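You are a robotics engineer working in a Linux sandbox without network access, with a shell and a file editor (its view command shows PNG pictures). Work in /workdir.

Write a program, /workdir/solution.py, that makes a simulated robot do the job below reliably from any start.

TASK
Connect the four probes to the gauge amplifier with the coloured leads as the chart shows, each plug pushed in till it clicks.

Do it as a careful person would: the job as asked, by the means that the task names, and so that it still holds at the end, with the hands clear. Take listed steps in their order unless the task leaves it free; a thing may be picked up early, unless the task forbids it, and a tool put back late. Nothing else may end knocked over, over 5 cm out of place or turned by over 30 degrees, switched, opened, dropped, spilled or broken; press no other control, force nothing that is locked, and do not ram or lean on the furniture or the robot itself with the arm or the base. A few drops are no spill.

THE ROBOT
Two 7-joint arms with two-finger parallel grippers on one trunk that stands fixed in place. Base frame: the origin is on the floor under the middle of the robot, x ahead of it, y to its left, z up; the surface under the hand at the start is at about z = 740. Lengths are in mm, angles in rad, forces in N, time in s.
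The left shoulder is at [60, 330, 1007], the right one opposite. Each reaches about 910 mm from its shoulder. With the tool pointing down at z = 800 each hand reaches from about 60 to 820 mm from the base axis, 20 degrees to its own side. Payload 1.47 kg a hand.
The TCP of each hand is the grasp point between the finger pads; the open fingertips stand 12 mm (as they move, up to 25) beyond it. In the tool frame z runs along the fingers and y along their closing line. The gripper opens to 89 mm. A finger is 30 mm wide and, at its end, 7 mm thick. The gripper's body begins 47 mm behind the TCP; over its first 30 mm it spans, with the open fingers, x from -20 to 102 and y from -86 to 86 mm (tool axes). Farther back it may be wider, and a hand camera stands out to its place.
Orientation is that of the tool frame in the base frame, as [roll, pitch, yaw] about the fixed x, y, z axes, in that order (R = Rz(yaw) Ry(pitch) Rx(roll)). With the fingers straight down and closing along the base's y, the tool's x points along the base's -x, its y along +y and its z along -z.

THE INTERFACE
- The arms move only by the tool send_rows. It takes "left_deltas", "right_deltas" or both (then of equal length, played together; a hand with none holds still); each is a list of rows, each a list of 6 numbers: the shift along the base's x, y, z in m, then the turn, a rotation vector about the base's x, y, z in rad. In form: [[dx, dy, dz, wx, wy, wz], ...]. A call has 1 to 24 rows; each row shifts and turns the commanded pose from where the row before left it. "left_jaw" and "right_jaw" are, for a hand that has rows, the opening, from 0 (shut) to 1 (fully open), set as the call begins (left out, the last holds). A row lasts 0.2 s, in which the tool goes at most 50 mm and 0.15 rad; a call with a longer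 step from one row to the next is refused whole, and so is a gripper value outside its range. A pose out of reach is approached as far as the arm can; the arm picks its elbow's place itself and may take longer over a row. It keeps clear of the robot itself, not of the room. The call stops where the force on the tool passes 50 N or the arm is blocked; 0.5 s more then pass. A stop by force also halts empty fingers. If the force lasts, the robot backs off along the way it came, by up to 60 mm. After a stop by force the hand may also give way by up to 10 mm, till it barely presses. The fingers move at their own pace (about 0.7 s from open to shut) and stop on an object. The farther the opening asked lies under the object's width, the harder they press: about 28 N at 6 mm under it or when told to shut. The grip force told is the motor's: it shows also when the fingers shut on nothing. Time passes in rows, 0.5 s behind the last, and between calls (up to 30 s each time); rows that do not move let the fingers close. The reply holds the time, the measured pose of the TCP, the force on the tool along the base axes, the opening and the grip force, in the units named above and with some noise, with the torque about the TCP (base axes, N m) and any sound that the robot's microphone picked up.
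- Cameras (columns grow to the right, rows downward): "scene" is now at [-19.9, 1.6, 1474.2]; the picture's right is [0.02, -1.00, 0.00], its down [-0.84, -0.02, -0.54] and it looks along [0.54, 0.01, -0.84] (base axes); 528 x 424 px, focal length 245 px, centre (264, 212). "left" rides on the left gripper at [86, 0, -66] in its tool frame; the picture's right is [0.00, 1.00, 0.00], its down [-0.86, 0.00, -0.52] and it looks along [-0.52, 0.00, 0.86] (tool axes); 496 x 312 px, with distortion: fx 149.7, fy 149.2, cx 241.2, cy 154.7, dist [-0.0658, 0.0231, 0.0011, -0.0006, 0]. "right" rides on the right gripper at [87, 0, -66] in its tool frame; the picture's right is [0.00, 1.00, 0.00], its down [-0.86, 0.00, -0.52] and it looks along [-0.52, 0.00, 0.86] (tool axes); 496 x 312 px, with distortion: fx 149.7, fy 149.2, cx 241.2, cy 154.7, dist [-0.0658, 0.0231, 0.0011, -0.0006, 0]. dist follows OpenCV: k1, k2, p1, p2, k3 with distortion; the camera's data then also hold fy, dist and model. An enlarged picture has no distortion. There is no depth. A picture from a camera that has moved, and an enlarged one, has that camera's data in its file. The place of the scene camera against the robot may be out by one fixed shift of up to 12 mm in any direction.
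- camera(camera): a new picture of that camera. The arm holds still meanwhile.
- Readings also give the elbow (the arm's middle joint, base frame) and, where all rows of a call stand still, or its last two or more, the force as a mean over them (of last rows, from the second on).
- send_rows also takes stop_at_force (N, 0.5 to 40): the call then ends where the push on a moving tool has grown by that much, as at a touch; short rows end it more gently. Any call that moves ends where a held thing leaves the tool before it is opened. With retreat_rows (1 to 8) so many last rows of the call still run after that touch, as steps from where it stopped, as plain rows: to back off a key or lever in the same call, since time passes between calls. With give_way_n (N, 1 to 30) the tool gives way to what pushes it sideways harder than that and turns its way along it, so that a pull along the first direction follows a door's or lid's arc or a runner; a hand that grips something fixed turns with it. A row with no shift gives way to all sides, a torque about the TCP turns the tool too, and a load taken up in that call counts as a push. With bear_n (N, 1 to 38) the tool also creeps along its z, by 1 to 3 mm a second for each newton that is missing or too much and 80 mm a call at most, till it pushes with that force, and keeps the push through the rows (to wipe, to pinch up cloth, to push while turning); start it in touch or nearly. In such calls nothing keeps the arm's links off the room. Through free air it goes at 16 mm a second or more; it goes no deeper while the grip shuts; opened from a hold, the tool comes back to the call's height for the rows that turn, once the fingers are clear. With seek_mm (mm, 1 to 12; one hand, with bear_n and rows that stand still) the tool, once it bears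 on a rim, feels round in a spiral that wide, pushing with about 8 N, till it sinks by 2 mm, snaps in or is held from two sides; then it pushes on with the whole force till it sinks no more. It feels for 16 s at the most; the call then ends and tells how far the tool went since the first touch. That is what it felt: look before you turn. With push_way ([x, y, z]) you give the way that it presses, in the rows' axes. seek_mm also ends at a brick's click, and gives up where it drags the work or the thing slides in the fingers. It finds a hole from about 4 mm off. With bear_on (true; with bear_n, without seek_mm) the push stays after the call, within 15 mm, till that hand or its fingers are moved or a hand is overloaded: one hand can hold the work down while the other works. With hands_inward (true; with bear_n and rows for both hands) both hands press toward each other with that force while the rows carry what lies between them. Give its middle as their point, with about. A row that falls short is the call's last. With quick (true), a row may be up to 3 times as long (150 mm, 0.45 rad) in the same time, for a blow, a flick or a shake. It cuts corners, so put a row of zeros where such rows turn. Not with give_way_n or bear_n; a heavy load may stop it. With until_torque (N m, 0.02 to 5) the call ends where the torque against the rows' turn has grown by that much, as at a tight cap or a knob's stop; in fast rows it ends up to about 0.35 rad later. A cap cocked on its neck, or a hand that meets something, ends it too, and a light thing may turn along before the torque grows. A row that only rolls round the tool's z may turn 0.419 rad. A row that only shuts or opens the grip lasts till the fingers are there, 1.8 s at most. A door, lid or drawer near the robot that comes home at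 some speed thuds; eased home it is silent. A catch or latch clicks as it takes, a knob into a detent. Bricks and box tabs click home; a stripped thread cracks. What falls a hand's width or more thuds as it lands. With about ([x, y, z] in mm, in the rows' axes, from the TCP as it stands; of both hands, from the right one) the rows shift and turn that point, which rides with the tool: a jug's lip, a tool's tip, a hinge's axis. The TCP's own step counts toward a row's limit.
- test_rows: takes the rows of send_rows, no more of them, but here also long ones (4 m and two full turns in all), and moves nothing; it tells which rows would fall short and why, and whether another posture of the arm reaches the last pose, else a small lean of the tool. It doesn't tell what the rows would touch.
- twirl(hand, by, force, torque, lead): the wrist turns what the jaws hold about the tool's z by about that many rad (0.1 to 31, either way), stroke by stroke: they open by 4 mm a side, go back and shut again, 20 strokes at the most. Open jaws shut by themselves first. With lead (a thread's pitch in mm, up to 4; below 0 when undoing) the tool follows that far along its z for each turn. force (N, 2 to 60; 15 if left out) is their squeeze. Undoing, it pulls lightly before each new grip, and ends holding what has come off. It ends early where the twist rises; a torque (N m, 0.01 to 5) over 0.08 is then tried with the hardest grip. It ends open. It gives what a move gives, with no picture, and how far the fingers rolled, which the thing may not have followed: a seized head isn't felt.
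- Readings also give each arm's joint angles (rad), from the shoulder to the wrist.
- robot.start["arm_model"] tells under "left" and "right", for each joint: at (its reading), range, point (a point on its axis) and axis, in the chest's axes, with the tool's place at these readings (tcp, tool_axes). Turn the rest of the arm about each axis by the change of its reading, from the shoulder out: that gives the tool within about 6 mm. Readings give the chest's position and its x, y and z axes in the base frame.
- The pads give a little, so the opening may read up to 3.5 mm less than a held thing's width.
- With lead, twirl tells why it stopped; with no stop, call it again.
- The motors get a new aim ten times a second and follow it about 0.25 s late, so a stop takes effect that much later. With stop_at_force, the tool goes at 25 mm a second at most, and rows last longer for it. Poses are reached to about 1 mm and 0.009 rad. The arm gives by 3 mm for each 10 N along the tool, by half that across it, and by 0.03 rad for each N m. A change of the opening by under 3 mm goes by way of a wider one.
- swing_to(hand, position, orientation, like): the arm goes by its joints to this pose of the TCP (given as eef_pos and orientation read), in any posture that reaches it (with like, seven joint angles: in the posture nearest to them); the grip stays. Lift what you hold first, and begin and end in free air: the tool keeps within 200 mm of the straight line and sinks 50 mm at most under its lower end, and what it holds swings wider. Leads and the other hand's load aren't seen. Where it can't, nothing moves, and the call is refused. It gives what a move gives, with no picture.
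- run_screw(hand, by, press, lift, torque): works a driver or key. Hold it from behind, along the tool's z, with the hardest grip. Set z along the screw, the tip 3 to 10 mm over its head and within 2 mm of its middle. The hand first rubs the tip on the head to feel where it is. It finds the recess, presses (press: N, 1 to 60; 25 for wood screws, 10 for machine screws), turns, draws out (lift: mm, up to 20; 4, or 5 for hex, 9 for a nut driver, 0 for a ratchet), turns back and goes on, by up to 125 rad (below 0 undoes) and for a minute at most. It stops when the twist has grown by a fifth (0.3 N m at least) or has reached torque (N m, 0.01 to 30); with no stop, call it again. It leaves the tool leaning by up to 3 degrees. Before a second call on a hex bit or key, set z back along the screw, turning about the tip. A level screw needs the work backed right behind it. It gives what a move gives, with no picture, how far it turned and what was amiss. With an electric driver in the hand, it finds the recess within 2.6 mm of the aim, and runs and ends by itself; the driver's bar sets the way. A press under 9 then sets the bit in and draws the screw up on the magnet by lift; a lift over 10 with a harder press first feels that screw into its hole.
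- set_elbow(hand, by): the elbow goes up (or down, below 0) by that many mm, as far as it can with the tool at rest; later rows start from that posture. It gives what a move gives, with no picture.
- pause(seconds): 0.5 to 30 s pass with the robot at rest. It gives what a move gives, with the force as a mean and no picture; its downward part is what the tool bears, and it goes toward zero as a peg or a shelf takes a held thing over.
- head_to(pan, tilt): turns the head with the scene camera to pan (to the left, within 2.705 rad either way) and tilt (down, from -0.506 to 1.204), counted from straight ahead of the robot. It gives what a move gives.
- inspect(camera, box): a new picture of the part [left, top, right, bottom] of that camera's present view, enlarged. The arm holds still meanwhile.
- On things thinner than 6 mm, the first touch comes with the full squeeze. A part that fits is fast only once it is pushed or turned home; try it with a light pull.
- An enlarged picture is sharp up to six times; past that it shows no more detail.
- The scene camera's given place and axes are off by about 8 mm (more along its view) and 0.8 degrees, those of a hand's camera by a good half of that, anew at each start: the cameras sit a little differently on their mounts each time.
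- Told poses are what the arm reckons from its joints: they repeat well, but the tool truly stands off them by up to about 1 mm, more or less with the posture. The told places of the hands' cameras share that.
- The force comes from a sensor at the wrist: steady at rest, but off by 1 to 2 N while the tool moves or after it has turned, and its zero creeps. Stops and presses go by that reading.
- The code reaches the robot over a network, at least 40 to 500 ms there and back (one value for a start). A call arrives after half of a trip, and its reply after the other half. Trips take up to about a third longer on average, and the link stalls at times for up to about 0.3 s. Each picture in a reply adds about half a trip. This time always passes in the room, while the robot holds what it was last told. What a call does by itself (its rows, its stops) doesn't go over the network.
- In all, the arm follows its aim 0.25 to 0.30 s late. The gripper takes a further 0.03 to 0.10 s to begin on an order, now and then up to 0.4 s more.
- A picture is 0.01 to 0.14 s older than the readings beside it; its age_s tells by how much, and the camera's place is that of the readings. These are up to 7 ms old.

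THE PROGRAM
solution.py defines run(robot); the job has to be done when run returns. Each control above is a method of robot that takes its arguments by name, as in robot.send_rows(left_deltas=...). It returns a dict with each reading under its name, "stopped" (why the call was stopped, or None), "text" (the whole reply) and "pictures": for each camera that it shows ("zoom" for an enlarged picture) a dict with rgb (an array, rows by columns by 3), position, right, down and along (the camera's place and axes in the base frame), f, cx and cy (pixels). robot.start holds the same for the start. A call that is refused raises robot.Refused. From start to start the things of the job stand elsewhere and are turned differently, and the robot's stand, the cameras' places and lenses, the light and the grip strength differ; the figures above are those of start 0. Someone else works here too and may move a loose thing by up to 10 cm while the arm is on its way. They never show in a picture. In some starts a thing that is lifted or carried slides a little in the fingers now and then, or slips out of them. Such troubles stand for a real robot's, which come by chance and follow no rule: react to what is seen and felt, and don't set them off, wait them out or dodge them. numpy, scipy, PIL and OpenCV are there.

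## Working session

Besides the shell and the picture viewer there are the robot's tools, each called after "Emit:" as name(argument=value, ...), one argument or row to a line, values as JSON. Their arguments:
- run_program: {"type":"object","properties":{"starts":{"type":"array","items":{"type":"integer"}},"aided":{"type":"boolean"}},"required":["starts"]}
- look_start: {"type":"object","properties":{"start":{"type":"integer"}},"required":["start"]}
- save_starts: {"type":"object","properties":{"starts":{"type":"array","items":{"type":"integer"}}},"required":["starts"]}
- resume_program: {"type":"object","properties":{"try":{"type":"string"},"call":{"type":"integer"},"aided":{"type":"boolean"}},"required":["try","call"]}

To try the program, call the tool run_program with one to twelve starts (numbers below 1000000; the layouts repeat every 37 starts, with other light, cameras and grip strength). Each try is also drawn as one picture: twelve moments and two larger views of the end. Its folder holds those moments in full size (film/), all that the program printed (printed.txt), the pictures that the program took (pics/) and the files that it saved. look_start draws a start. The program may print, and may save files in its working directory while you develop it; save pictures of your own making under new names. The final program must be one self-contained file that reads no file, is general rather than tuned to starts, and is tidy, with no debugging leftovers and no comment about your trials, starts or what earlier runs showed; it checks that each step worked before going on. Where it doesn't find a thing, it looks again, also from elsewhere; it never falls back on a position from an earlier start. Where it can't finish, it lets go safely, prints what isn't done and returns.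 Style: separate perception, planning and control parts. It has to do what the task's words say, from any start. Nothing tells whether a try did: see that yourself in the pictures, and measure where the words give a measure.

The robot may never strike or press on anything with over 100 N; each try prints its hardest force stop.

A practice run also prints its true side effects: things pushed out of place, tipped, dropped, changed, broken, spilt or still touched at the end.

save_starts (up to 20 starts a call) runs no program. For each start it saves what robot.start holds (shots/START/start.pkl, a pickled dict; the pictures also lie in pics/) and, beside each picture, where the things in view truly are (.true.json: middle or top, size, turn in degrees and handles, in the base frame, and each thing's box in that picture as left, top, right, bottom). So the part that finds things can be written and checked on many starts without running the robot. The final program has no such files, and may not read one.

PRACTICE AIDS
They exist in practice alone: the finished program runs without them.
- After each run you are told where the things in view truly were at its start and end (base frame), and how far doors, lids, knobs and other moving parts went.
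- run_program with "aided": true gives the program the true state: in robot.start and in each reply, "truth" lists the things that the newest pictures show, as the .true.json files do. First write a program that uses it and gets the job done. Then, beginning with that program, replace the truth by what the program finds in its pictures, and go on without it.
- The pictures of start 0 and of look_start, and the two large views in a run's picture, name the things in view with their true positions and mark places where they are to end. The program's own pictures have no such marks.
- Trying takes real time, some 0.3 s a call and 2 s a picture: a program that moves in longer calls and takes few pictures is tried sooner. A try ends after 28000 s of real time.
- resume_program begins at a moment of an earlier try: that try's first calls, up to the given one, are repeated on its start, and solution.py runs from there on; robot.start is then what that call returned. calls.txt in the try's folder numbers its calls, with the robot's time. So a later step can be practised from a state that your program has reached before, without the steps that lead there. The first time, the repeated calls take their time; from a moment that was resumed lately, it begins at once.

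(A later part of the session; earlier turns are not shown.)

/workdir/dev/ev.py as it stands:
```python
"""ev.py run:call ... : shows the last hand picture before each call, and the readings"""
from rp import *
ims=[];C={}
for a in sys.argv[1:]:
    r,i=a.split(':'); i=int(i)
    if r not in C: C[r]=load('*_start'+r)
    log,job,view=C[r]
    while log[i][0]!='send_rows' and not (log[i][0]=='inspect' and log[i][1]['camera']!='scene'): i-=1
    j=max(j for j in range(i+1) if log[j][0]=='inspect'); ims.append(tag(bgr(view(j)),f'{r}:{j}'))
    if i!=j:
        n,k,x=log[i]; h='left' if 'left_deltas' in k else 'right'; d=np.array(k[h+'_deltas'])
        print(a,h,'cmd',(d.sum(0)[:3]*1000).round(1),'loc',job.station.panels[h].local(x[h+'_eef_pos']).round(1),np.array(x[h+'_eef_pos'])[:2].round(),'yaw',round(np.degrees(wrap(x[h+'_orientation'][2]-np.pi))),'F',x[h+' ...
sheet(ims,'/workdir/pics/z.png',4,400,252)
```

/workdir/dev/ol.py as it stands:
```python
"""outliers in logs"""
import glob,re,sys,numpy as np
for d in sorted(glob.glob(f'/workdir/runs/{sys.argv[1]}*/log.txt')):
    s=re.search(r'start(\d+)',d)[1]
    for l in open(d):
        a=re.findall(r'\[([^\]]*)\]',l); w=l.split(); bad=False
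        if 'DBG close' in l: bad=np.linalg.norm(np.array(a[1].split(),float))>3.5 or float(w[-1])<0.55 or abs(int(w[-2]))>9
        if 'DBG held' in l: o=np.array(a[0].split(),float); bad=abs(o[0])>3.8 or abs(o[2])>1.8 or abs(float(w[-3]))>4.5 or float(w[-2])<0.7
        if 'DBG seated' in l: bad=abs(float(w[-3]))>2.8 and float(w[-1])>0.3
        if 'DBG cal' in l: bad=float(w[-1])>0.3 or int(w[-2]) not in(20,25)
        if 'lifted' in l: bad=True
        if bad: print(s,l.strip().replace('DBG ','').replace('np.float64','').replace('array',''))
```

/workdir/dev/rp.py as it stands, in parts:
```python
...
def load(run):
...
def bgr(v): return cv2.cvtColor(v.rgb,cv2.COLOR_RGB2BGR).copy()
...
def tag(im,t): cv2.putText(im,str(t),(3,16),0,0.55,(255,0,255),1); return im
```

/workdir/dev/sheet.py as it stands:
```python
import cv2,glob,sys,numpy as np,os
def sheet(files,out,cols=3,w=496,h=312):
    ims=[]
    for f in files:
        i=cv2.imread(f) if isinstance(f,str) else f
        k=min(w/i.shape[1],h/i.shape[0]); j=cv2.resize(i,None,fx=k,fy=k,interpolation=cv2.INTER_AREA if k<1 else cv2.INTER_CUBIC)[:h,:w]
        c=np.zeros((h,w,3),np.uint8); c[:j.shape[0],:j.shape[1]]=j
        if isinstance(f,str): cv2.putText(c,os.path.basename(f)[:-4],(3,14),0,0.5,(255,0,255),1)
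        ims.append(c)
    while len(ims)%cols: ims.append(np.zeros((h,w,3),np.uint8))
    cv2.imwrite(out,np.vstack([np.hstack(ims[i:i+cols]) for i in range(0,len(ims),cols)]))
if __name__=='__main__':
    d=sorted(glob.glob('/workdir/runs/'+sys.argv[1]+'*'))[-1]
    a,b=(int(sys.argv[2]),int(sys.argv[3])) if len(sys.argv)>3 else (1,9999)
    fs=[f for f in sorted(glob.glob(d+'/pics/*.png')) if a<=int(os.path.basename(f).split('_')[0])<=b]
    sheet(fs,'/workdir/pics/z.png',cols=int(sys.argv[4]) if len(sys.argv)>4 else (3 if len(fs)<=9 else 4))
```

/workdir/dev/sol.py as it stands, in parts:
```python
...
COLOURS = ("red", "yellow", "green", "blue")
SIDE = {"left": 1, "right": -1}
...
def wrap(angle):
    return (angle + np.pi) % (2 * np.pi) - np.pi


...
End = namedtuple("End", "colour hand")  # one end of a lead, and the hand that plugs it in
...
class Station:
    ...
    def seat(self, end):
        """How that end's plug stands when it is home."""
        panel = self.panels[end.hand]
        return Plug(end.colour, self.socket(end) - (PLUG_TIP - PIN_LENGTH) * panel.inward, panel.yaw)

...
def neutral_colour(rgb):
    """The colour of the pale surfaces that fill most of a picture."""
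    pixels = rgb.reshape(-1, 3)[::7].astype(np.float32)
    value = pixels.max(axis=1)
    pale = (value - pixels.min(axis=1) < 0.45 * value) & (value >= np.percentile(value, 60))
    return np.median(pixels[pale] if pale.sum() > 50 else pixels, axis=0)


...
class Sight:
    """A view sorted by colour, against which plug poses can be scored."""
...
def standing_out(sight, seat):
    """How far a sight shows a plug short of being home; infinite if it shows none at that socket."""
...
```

```bash
cd /workdir/dev; cat > mv.py <<'E'
"""mv.py start first last: moves"""
from rp import *
log,job,view=load('*_start'+sys.argv[1])
for i in range(int(sys.argv[2]),int(sys.argv[3])+1):
    n,k,x=log[i]
    if n!='send_rows': print(i,n,k.get('camera','')); continue
    h='left' if 'left_deltas' in k else 'right'
    print(i,h,len(k[h+'_deltas']),np.array(x[h+'_eef_pos']).round(),'yaw',round(np.degrees(wrap(x[h+'_orientation'][2]-np.pi))),'gap',x[h+'_finger_gap'],'F',x[h+'_wrist_force'],(x['stopped'] or '')[:17],[l for l in x['text'].splitlines() if l.startswith('heard')])
E
python3 mv.py 150 143 157; python3 mv.py 148 289 314; python3 mv.py 149 277 284; cat > t34.py <<'E'
from rp import *
ims=[]
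for a in sys.argv[1:]:
    r,*js=a.split(':'); log,job,view=load('*_start'+r)
    ims+=[tag(bgr(view(int(j))),f'{r}:{j}') for j in js]
sheet(ims,'/workdir/pics/z.png',3,528,380)
E
python3 t34.py 150:142:145:157 148:289:292 149:277:280
```

```text
143 inspect scene
144 left 15 [462. 130. 831.] yaw 19 gap 24.1 F [0.1, 0.0, -0.4]  []
145 inspect left
146 left 7 [438. 116. 832.] yaw 18 gap 24.1 F [0.6, 0.1, -0.4]  []
147 left 6 [438. 116. 790.] yaw 18 gap 11.9 F [-0.1, -0.2, -0.2]  []
148 left 8 [437. 115. 768.] yaw 18 gap 11.9 F [0.1, 0.0, -0.2]  []
149 left 9 [438. 115. 766.] yaw 18 gap 11.9 F [-0.1, 0.1, 0.1] stopped in row 5  []
150 left 1 [438. 115. 766.] yaw 18 gap 11.9 F [-0.4, 0.4, 0.1]  []
151 left 1 [438. 115. 766.] yaw 18 gap 3.2 F [-0.3, 0.1, 0.1]  []
152 left 11 [354. 177. 781.] yaw 18 gap 3.2 F [2.8, -0.8, 1.2]  []
153 left 6 [356. 175. 769.] yaw 18 gap 3.2 F [2.8, -0.7, 1.9] stopped in row 6  []
154 left 1 [357. 176. 769.] yaw 18 gap 11.5 F [3.4, -0.8, 1.8]  []
155 left 4 [356. 176. 808.] yaw 18 gap 11.9 F [0.3, -0.6, -0.2]  []
156 left 13 [ 348.  451. 1019.] yaw 58 gap 11.9 F [0.5, 0.1, -0.5]  ['heard: pop, thud']
157 inspect scene
289 inspect scene
290 inspect scene
291 left 14 [374.  79. 940.] yaw 0 gap 23.7 F [0.1, 0.1, -0.4]  []
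292 inspect left
293 left 11 [374. 320. 940.] yaw 34 gap 23.7 F [-1.2, -0.2, 0.0]  []
294 inspect left
295 left 6 [ 349.  450. 1021.] yaw 57 gap 23.7 F [-2.2, 0.0, 0.7]  []
296 right 13 [ 374. -100.  940.] yaw 0 gap 23.9 F [0.2, 0.1, 0.2]  []
297 inspect right
298 right 10 [ 374. -339.  940.] yaw -34 gap 23.9 F [-1.8, 0.5, -0.9]  []
299 inspect right
300 right 6 [ 350. -451. 1020.] yaw -57 gap 23.9 F [-2.7, 0.6, -1.9]  []
301 left 14 [403. 167. 832.] yaw 95 gap 23.7 F [-3.8, -0.9, 1.0]  []
302 inspect left
303 left 7 [408. 134. 832.] yaw 88 gap 23.7 F [-3.7, -0.5, 1.0]  []
304 left 6 [408. 135. 790.] yaw 89 gap 11.5 F [-3.2, -0.6, 1.1]  []
305 left 8 [407. 133. 768.] yaw 89 gap 11.5 F [0.2, 0.0, 0.1]  []
306 left 9 [408. 134. 765.] yaw 89 gap 11.5 F [-0.1, 0.0, 0.1] stopped in row 6  []
307 left 1 [408. 134. 765.] yaw 89 gap 11.5 F [0.0, -0.2, 0.2]  []
308 left 1 [408. 134. 765.] yaw 89 gap 3.2 F [-0.1, -0.2, -0.1]  []
309 left 11 [307. 167. 779.] yaw 89 gap 3.2 F [0.6, -0.4, 0.0]  ['heard: pop, thud']
310 left 6 [308. 166. 766.] yaw 89 gap 3.2 F [1.5, -0.5, 0.5]  []
311 left 1 [308. 166. 766.] yaw 88 gap 11.5 F [1.5, -0.2, 0.7]  []
312 left 4 [307. 166. 806.] yaw 89 gap 12.0 F [0.4, 0.0, -0.3]  []
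313 left 13 [ 349.  450. 1020.] yaw 57 gap 12.0 F [1.1, -0.1, -0.6]  ['heard: pop']
314 inspect scene
277 inspect scene
278 inspect scene
279 left 14 [523. 210. 832.] yaw 43 gap 23.9 F [-0.2, 0.0, -0.1]  []
280 inspect left
281 left 13 [517. 152. 807.] yaw 0 gap 2.9 F [0.0, 0.0, 0.1]  ['heard: pop']
282 left 12 [517. 152. 773.] yaw 0 gap 2.9 F [-1.0, 0.0, 3.5]  []
283 left 9 [518. 151. 770.] yaw 0 gap 2.9 F [-0.3, -0.2, 3.0] stopped in row 9  []
284 left 1 [518. 152. 770.] yaw 0 gap 23.6 F [0.5, -0.5, 2.5]  []
```

View /workdir/pics/z.png

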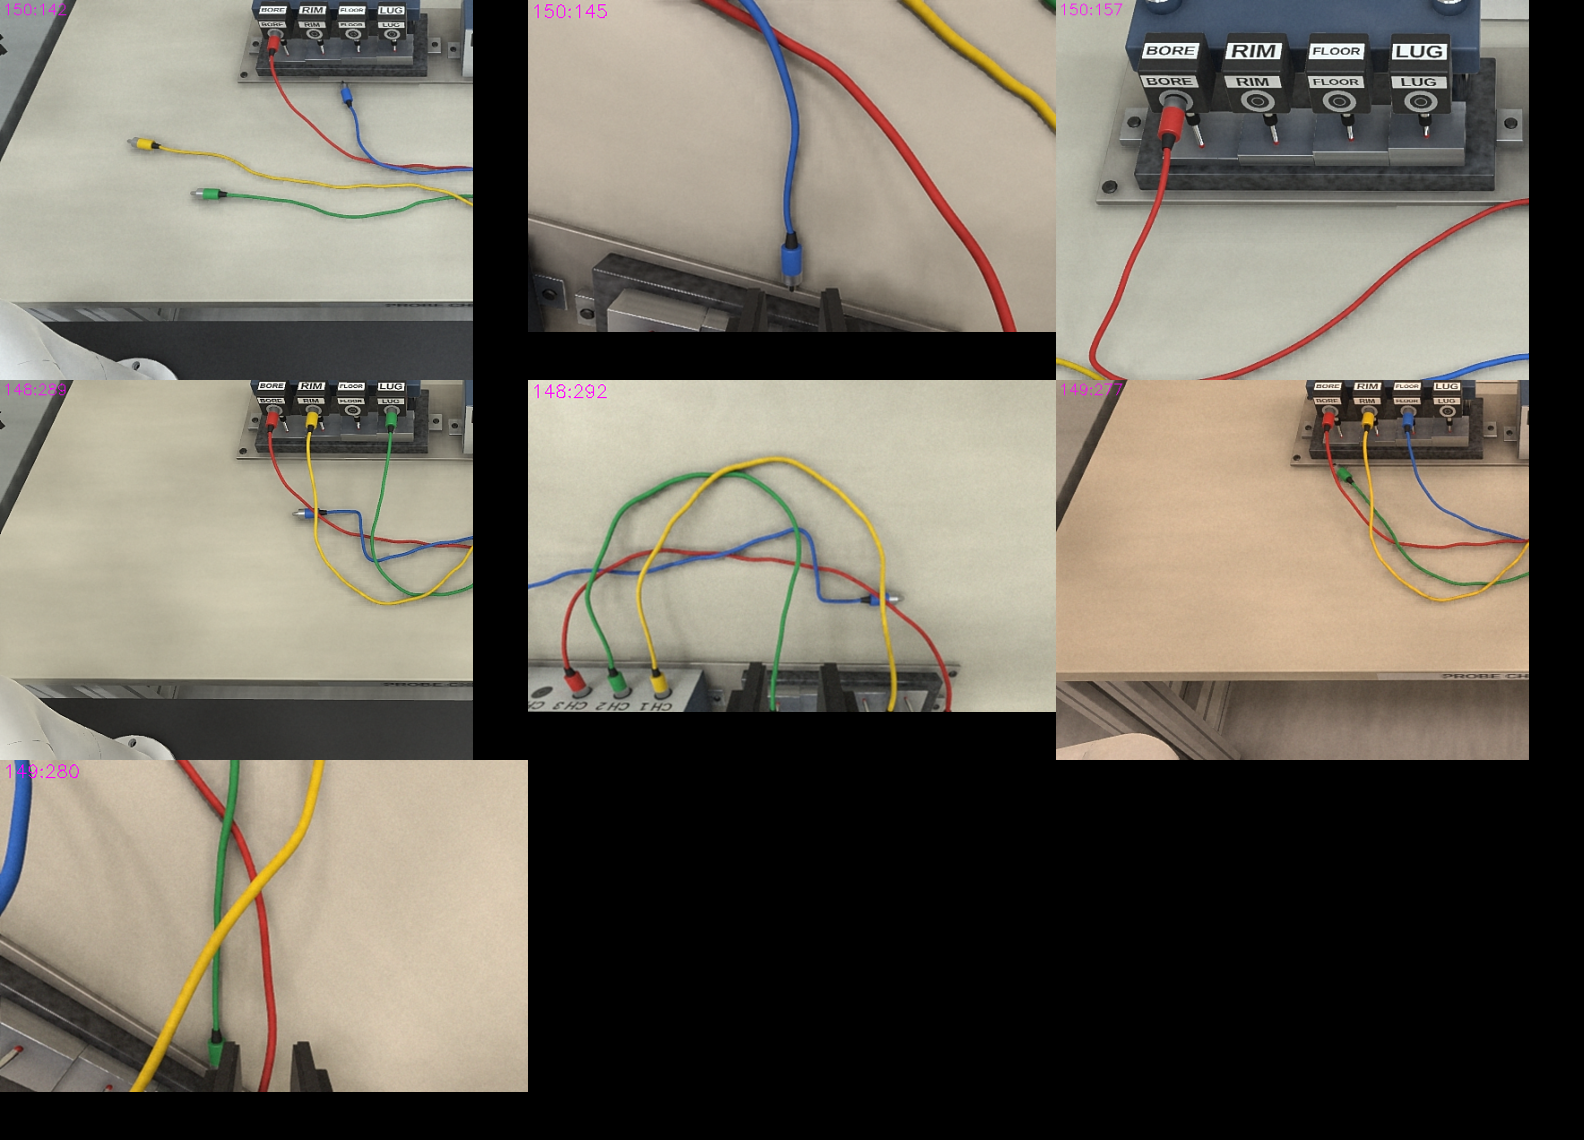

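```bash
cd /workdir/dev; sed 's/DBG //; s/np.float64//g; s/array//g' ../runs/023_start158/log.txt | awk '$1>=252 && $1<=280' | cut -c1-150; python3 mv.py 158 271 279; python3 t34.py 158:257:270:276:279; python3 ol.py 022
```

```text
252 seated 0.1 -0.5 0.91
255 --- yellow right None 3 3 527
257 close [ 336.7 -257.5  747. ] [-0.1  0.2  0. ] 0 278 -4 0.84
257 shift [-1.  4. 22.] 14.0 0 38.0 [76. 25.  0.]
260 take [0.  0.1 0. ] 13.9 [-0.3 -0.2 -0.1]
267 --- yellow right None 4 4 550
269 lifted (([-4.1, -1.5,  0. ]), (0.83)) (([-4.8,  1.7,  7.5]), 10, (0.71))
269 close [ 420.4 -230.7  754.5] [-4.8  1.7  7.5] 10 -73 -5 0.71
272 take [ 0.5 -0.5 -0. ] 12.8 [-0.2 -0.1  0.5]
274 held [ 1.3  0.7 -5.3] -3.7 0.68 12.8
276 push [-30.1  90.1  75.7] [-0.1  0.2  0.3] True False
279 held [ 1.1  0.  -0.1] -40.7 -0.07 0.0
279 The yellow lead, right end: the plug is no longer in the fingers.
271 right 11 [ 420. -228.  773.] yaw -73 gap 24.1 F [-0.3, -0.1, 0.0]  []
272 right 1 [ 420. -228.  773.] yaw -73 gap 12.8 F [-0.2, -0.1, 0.5]  []
273 right 21 [ 562. -118.  811.] yaw 0 gap 12.8 F [0.7, 0.6, 0.2]  []
274 inspect right
275 right 1 [ 567. -118.  816.] yaw 0 gap 12.8 F [0.8, 0.6, -0.3]  []
276 right 17 [ 577. -120.  816.] yaw 0 gap 0.0 F [-0.1, 0.2, 0.3] stopped in row 9  []
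277 right 1 [ 577. -120.  816.] yaw 0 gap 0.0 F [-0.1, 0.2, 0.6]  []
278 right 6 [ 557. -119.  816.] yaw 0 gap 0.0 F [0.1, -0.1, 0.3]  []
279 inspect right
119 27 cal right [ 3.841  2.78  -7.883 -0.008 -0.008  0.006] [ 503.8 -210.5  791. ] 25 0.31
120 91 held [ 4.  -0.1 -0.3] -0.2 0.8 13.7
120 124 held [ 5.2 -0.1 -1.4] 0.1 0.8 14.1
120 151 close [236.6 294.3 747. ] [1.4 3.4 0. ] 0 94 0 0.83
129 16 cal left [-7.71   2.457 -7.94  -0.002  0.006  0.002] [604.8 141.3 845.9] 18 0.17
131 97 held [ 3.9  1.8 -1.3] 0.6 0.81 14.1
146 189 lifted (([ 2.6, -1.4,  0. ]), (0.53)) (([ 0.1, -0.7,  0.4]), -41, (0.49))
146 189 close [ 266.1 -341.1  747. ] [ 2.6 -1.4  0. ] 0 172 -6 0.53Traceback (most recent call last):
  File "/workdir/dev/t34.py", line 5, in <module>
    ims+=[tag(bgr(view(int(j))),f'{r}:{j}') for j in js]
                  ~~~~^^^^^^^^
  File "/workdir/dev/rp.py", line 36, in view
    n,k,r=log[i]; c=k['camera']
                    ~^^^^^^^^^^
KeyError: 'camera'
```

View /workdir/pics/z.png

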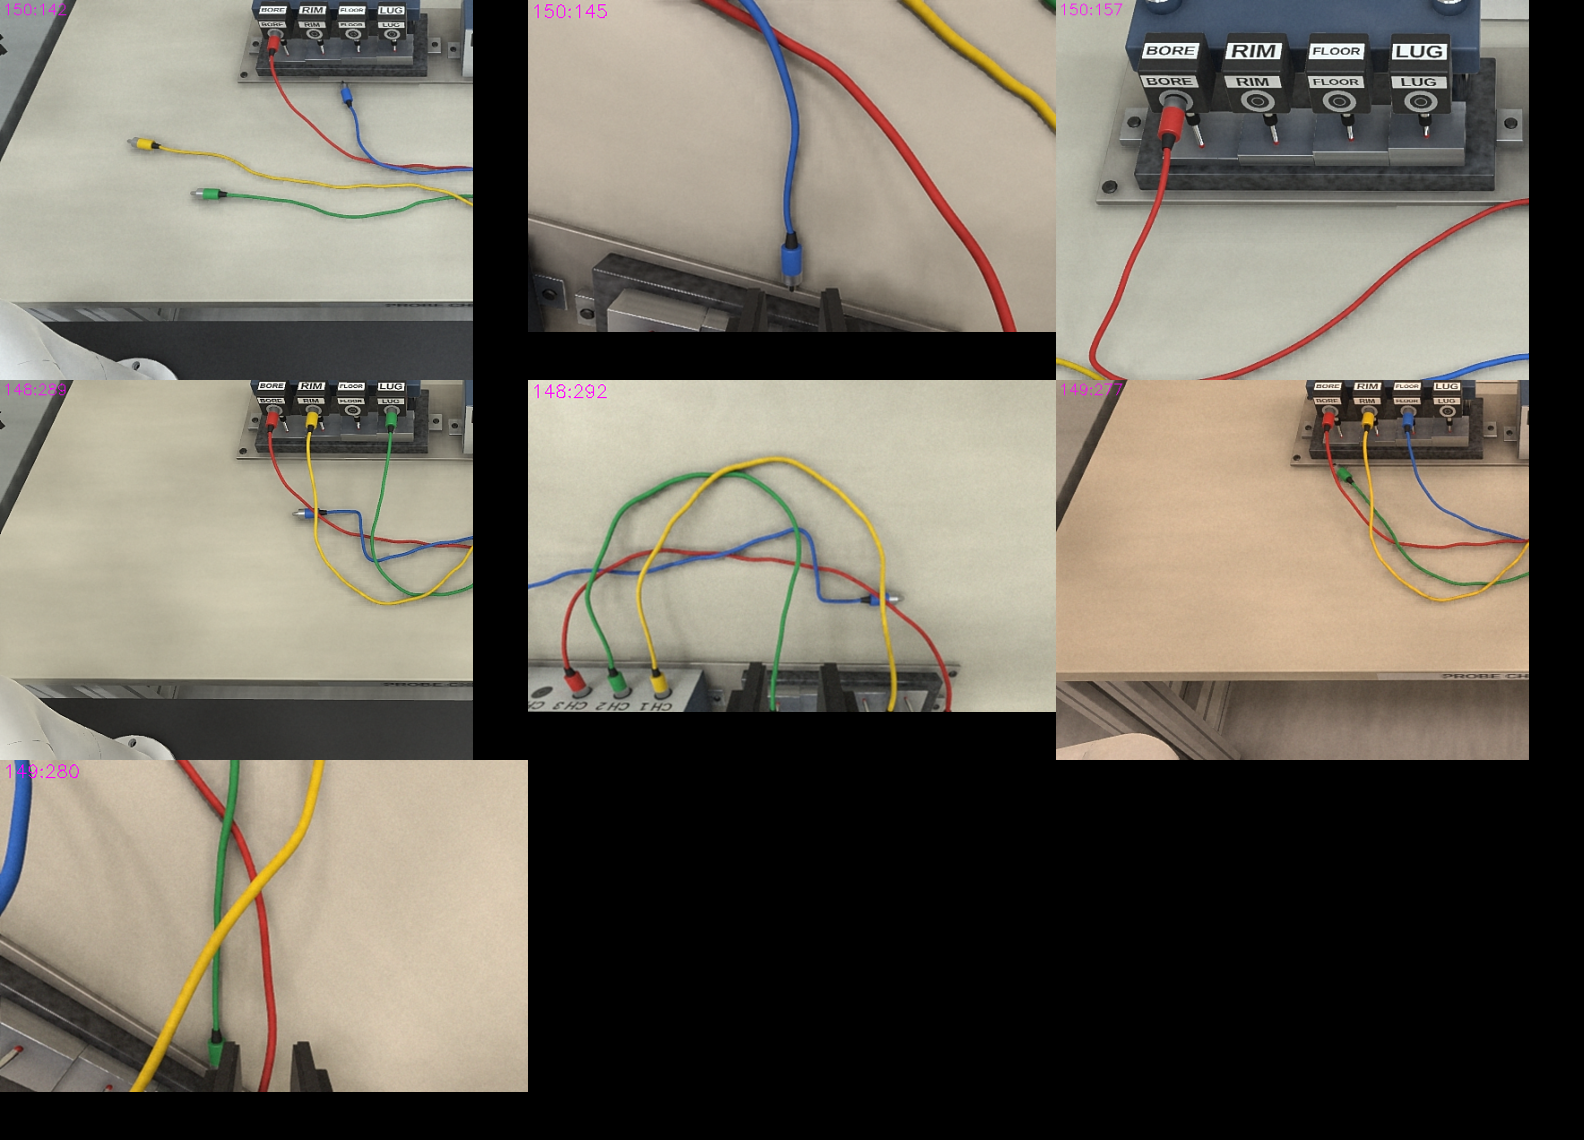

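```bash
cd /workdir/dev; cat > t35.py <<'E'
from rp import *
sol.print=lambda *a,**k:None
for d in sorted(glob.glob('/workdir/runs/'+sys.argv[1]+'_start*')):
    L=[l.split() for l in open(d+'/log.txt')]
    if len(L)<12: continue
    log,job,view=load(d.split('/')[-1]); st=job.station; sol.print=lambda *a,**k:None
    H=[];S={}
    for w in L:
        if len(w)<4: continue
        if w[2]=='---': end=End(w[3],w[4])
        if w[2]=='close': neutral=neutral_colour(view(int(w[0])).rgb)
        if w[2]=='seated':
            j=int(w[0])
            if log[j][1]['camera']!='scene': H.append(standing_out(Sight(view(j),neutral),st.seat(end)))
            else: S[j]=1
    out=[]
    for j,h in zip(list(S)[-2:],SIDE):
        s=Sight(view(j)); out+=[standing_out(s,st.seat(End(c,h))) for c in COLOURS]
    print(d[-3:],np.round(H,1).tolist(),np.round(out,1).tolist())
E
python3 t35.py 022; python3 t35.py 018;  python3 t35.py 017; python3 - <<'E'
import pickle
log=pickle.load(open('/workdir/runs/023_start158/rec.pkl','rb')); print(log[276][2]['stopped'])
E
```

```text
119 [0.3, -0.2, -0.1, 0.2, -1.6, 1.3, -0.2, -1.9] [0.0, 0.0, 0.7, 0.4, 0.0, -0.9, -1.1, 1.1]
120 [-0.1, -0.4, 0.4, -0.5, -0.8, -1.0, -0.5, -1.2] [1.5, 0.5, 0.7, 0.3, 0.3, 0.8, 0.6, -0.3]
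126 [0.7, 0.8, 0.6, 0.4, 0.1, 0.7, 0.7, -0.5] [0.6, 0.4, 0.6, 0.4, -0.4, 0.1, 0.1, 0.6]
129 [1.4, 0.9, -1.1, 0.5, 0.6, -0.0, 0.2, 1.4] [-0.6, 0.1, 0.2, 0.2, 0.8, 0.9, -0.3, -0.1]
131 [1.0, 0.1, 0.2, -0.3, 0.1, -0.9, 0.0, 0.9] [-0.4, -0.6, -0.9, -0.3, 0.7, 0.1, -0.1, 0.3]
134 [-0.0, -0.4, 1.1, 0.0, 0.3, 0.1, -0.0, -0.6] [0.5, -0.2, -0.5, -0.3, 0.5, 0.9, 0.8, 0.1]
135 [-1.1, 0.6, 0.1, 1.1, -0.2, -0.4, 0.7, -0.4] [0.4, 0.4, -0.6, -0.4, 0.1, -0.5, 0.2, 1.4]
136 [0.6, -0.0, 0.5, 1.2, 0.7, -0.1, 1.3, -0.2] [-0.1, -0.3, 0.4, 1.2, 0.4, 0.7, 0.1, -0.0]
137 [-0.4, -0.4, 0.1, 0.3, 0.1, -0.2, -0.5, -0.1] [0.0, -0.6, 0.1, 0.1, 0.6, 0.6, 0.0, 0.1]
138 [-0.1, 0.4, 1.3, 0.4, 0.0, 0.0, 0.3, 0.9] [-0.1, -0.2, 0.0, -0.0, 0.4, 0.7, 1.4, -0.4]
141 [0.2, 0.3, 0.5, -0.3, 0.3, 0.3, 0.6, 0.3] [0.5, -0.1, 0.6, 0.1, 0.4, 0.6, 0.2, -0.5]
146 [0.3, 0.4, 1.2, 0.4, 0.1, -0.2, 0.4] []
100 [] [inf, inf, inf, inf, inf, inf, inf, inf]
102 [-0.9, -0.3, 1.3, 0.9, 0.6, 0.3, 0.0, -0.2] [-0.2, -0.3, -0.1, 0.4, 1.0, 0.1, 0.1, 1.7]
104 [1.4, -0.3, -0.4, 0.3, 0.6, 0.1] [inf, 1.4, 1.0, inf, 0.0, 0.9, 0.1, -0.7]
105 [-0.3, 0.7, -0.7, -0.5, 0.1, -0.4, -0.8, -0.8] [0.5, 0.1, -0.0, -0.0, 0.3, 0.2, 0.2, 0.4]
106 [-0.2, -0.1, -0.0, 0.4, -0.3, 0.5, 0.1, 0.5] [-0.1, -0.1, 0.5, 0.4, 0.2, 0.1, 0.3, 0.5]
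107 [0.3, -0.1, 0.2, -0.8, -0.5, -0.3, -0.4, -0.2] [-0.1, 0.3, 0.8, 0.9, 0.3, 0.0, -0.1, 0.6]
108 [-0.0, -0.1, -2.7, -2.5, -2.2, -0.1, -0.4, -2.3] [-0.4, -0.2, 0.9, 0.1, 0.5, 0.3, 0.9, 0.7]
t79 [-0.1, -0.2, 0.4, 1.0, 0.4, -0.4, -1.2, 0.5] [0.1, -0.2, 0.2, -0.4, 1.3, -0.7, -0.3, 1.1]
t96 [0.4, 0.2, 1.7, -0.1, -0.3, 0.2, 0.6, 1.4] [0.3, 0.4, -0.1, 1.3, 0.6, 1.6, 0.8, 0.3]
t97 [0.2, -0.4, -0.2, 0.0, -0.1, -0.8, -0.3, 0.0] [-0.1, 0.0, 0.1, 0.1, 0.8, 0.6, 0.2, 1.2]
t76 [-0.3, 0.1, -0.0, -0.3, -0.6, -0.7, -0.8, -0.5] [-0.5, 0.1, 0.6, -0.0, 0.1, -0.6, -0.2, 0.3]
t80 [-0.2, 0.3, -0.4, -0.6, 1.2, -0.0, 0.4, 1.9] [1.2, -0.2, 0.1, 0.1, 0.5, 0.2, 1.6, 0.1]
t81 [0.5, 0.4, 0.1, -0.6, -0.0, 2.2, -0.2, 0.3] [-0.1, 0.3, -0.1, 0.5, 0.5, 1.8, 0.1, -0.1]
t87 [-0.3, 0.3, 0.1, -0.3, 0.0, -0.3, 1.0, -0.0] [-0.3, 0.4, 0.1, -0.0, 0.3, 0.7, 0.2, -0.4]
t88 [0.0, 0.1, 0.3, 0.7, 0.9, 1.5, -0.1, -0.3] [-0.6, -0.7, 0.4, -0.2, 0.5, 1.5, 0.8, 0.3]
t89 [-0.5, -0.0, 0.2, 0.6, 0.6, 0.4, 0.6, -0.3] [0.5, 0.2, 0.0, 0.1, 0.4, -0.0, 0.4, 0.6]
t92 [0.4, -0.0, -0.1, 0.4, -0.2, 0.6, -0.6, -0.7] [0.9, 0.2, -0.0, -0.5, 0.3, 0.2, 0.0, 0.3]
t93 [0.1, 0.1, -0.1, 0.1, 0.8, 0.2, 0.8, 0.3] [-0.1, -0.5, 0.2, -0.3, 0.4, 0.6, 0.1, 0.2]
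t94 [-1.0, -0.5, 0.1, -0.4, -0.6, -0.9, -0.1] []
t95 [-0.6, -0.1, -0.2, -0.2, 0.0, -0.8, -0.5, 0.4] [0.2, -0.3, -0.3, -0.4, 1.3, 0.6, 0.5, -0.2]
stopped in row 9 (right hand): the held thing left the tool; the commanded pose is now the measured one
```

```bash
cd /workdir/dev; python3 mv.py 150 62 67; python3 mv.py 149 296 301; python3 mv.py 149 311 314;  python3 ev.py 150:67 149:301 149:214 148:302; python3 - <<'E'
import pickle,glob,numpy as np
Z=[]
for d in glob.glob('/workdir/runs/02[23]_*'):
    log=pickle.load(open(d+'/rec.pkl','rb'))
    for n,k,x in log:
        if k.get('stop_at_force')==4:
            h='left' if 'left_deltas' in k else 'right'
            if x[h+'_finger_gap']>8: Z.append(x[h+'_eef_pos'][2])
print(np.sort(Z))
E
```

```text
62 left 18 [456. 125. 832.] yaw -29 gap 24.1 F [-0.9, -0.6, 0.9]  []
63 inspect left
64 left 7 [441. 144. 831.] yaw -34 gap 24.1 F [-0.8, -0.8, 0.3]  []
65 left 6 [442. 144. 789.] yaw -34 gap 11.9 F [-0.9, -0.6, 0.7]  []
66 left 7 [441. 144. 770.] yaw -34 gap 11.9 F [-0.3, 0.2, 2.1]  []
67 left 9 [441. 144. 770.] yaw -34 gap 11.9 F [0.0, 0.4, 2.1] stopped in row 3  []
296 left 15 [508. 179. 831.] yaw 57 gap 23.9 F [-0.1, 0.3, 0.5]  []
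297 inspect left
298 left 13 [524. 197. 832.] yaw 11 gap 23.9 F [0.3, 0.0, 0.2]  []
299 left 6 [524. 197. 790.] yaw 11 gap 12.1 F [-0.4, -0.4, 0.0]  []
300 left 8 [524. 196. 770.] yaw 11 gap 12.1 F [-0.4, 0.0, 0.1]  []
301 left 9 [524. 196. 769.] yaw 11 gap 12.1 F [-0.5, 0.2, 0.9] stopped in row 4  []
311 left 9 [494. 169. 832.] yaw 41 gap 23.9 F [-0.1, 0.2, 0.3]  []
312 left 6 [494. 169. 789.] yaw 41 gap 12.1 F [0.0, 0.3, 0.3]  []
313 left 7 [494. 170. 771.] yaw 41 gap 11.5 F [0.2, 0.4, 4.9]  []
314 left 9 [495. 169. 771.] yaw 41 gap 12.1 F [0.9, 0.1, 2.6] stopped in row 6  []
150:67 left cmd [ 0.  0. -7.] loc [-64.    4.7  29.5] [441. 144.] yaw -34 F [0.0, 0.4, 2.1] T [-0.04, -0.03, 0.0] j4 2.354 stopped in row 3  9
149:301 left cmd [ 0.  0. -7.] loc [-81.1  56.3  29.2] [524. 196.] yaw 11 F [-0.5, 0.2, 0.9] T [-0.03, -0.03, -0.03] j4 2.19 stopped in row 4  9
[764.6 764.7 764.8 764.9 764.9 764.9 765.  765.  765.1 765.1 765.1 765.1
 765.2 765.2 765.2 765.2 765.2 765.3 765.3 765.3 765.4 765.4 765.4 765.5
 765.5 765.5 768.8 768.9 769.1 769.2 769.5 771.4]
```

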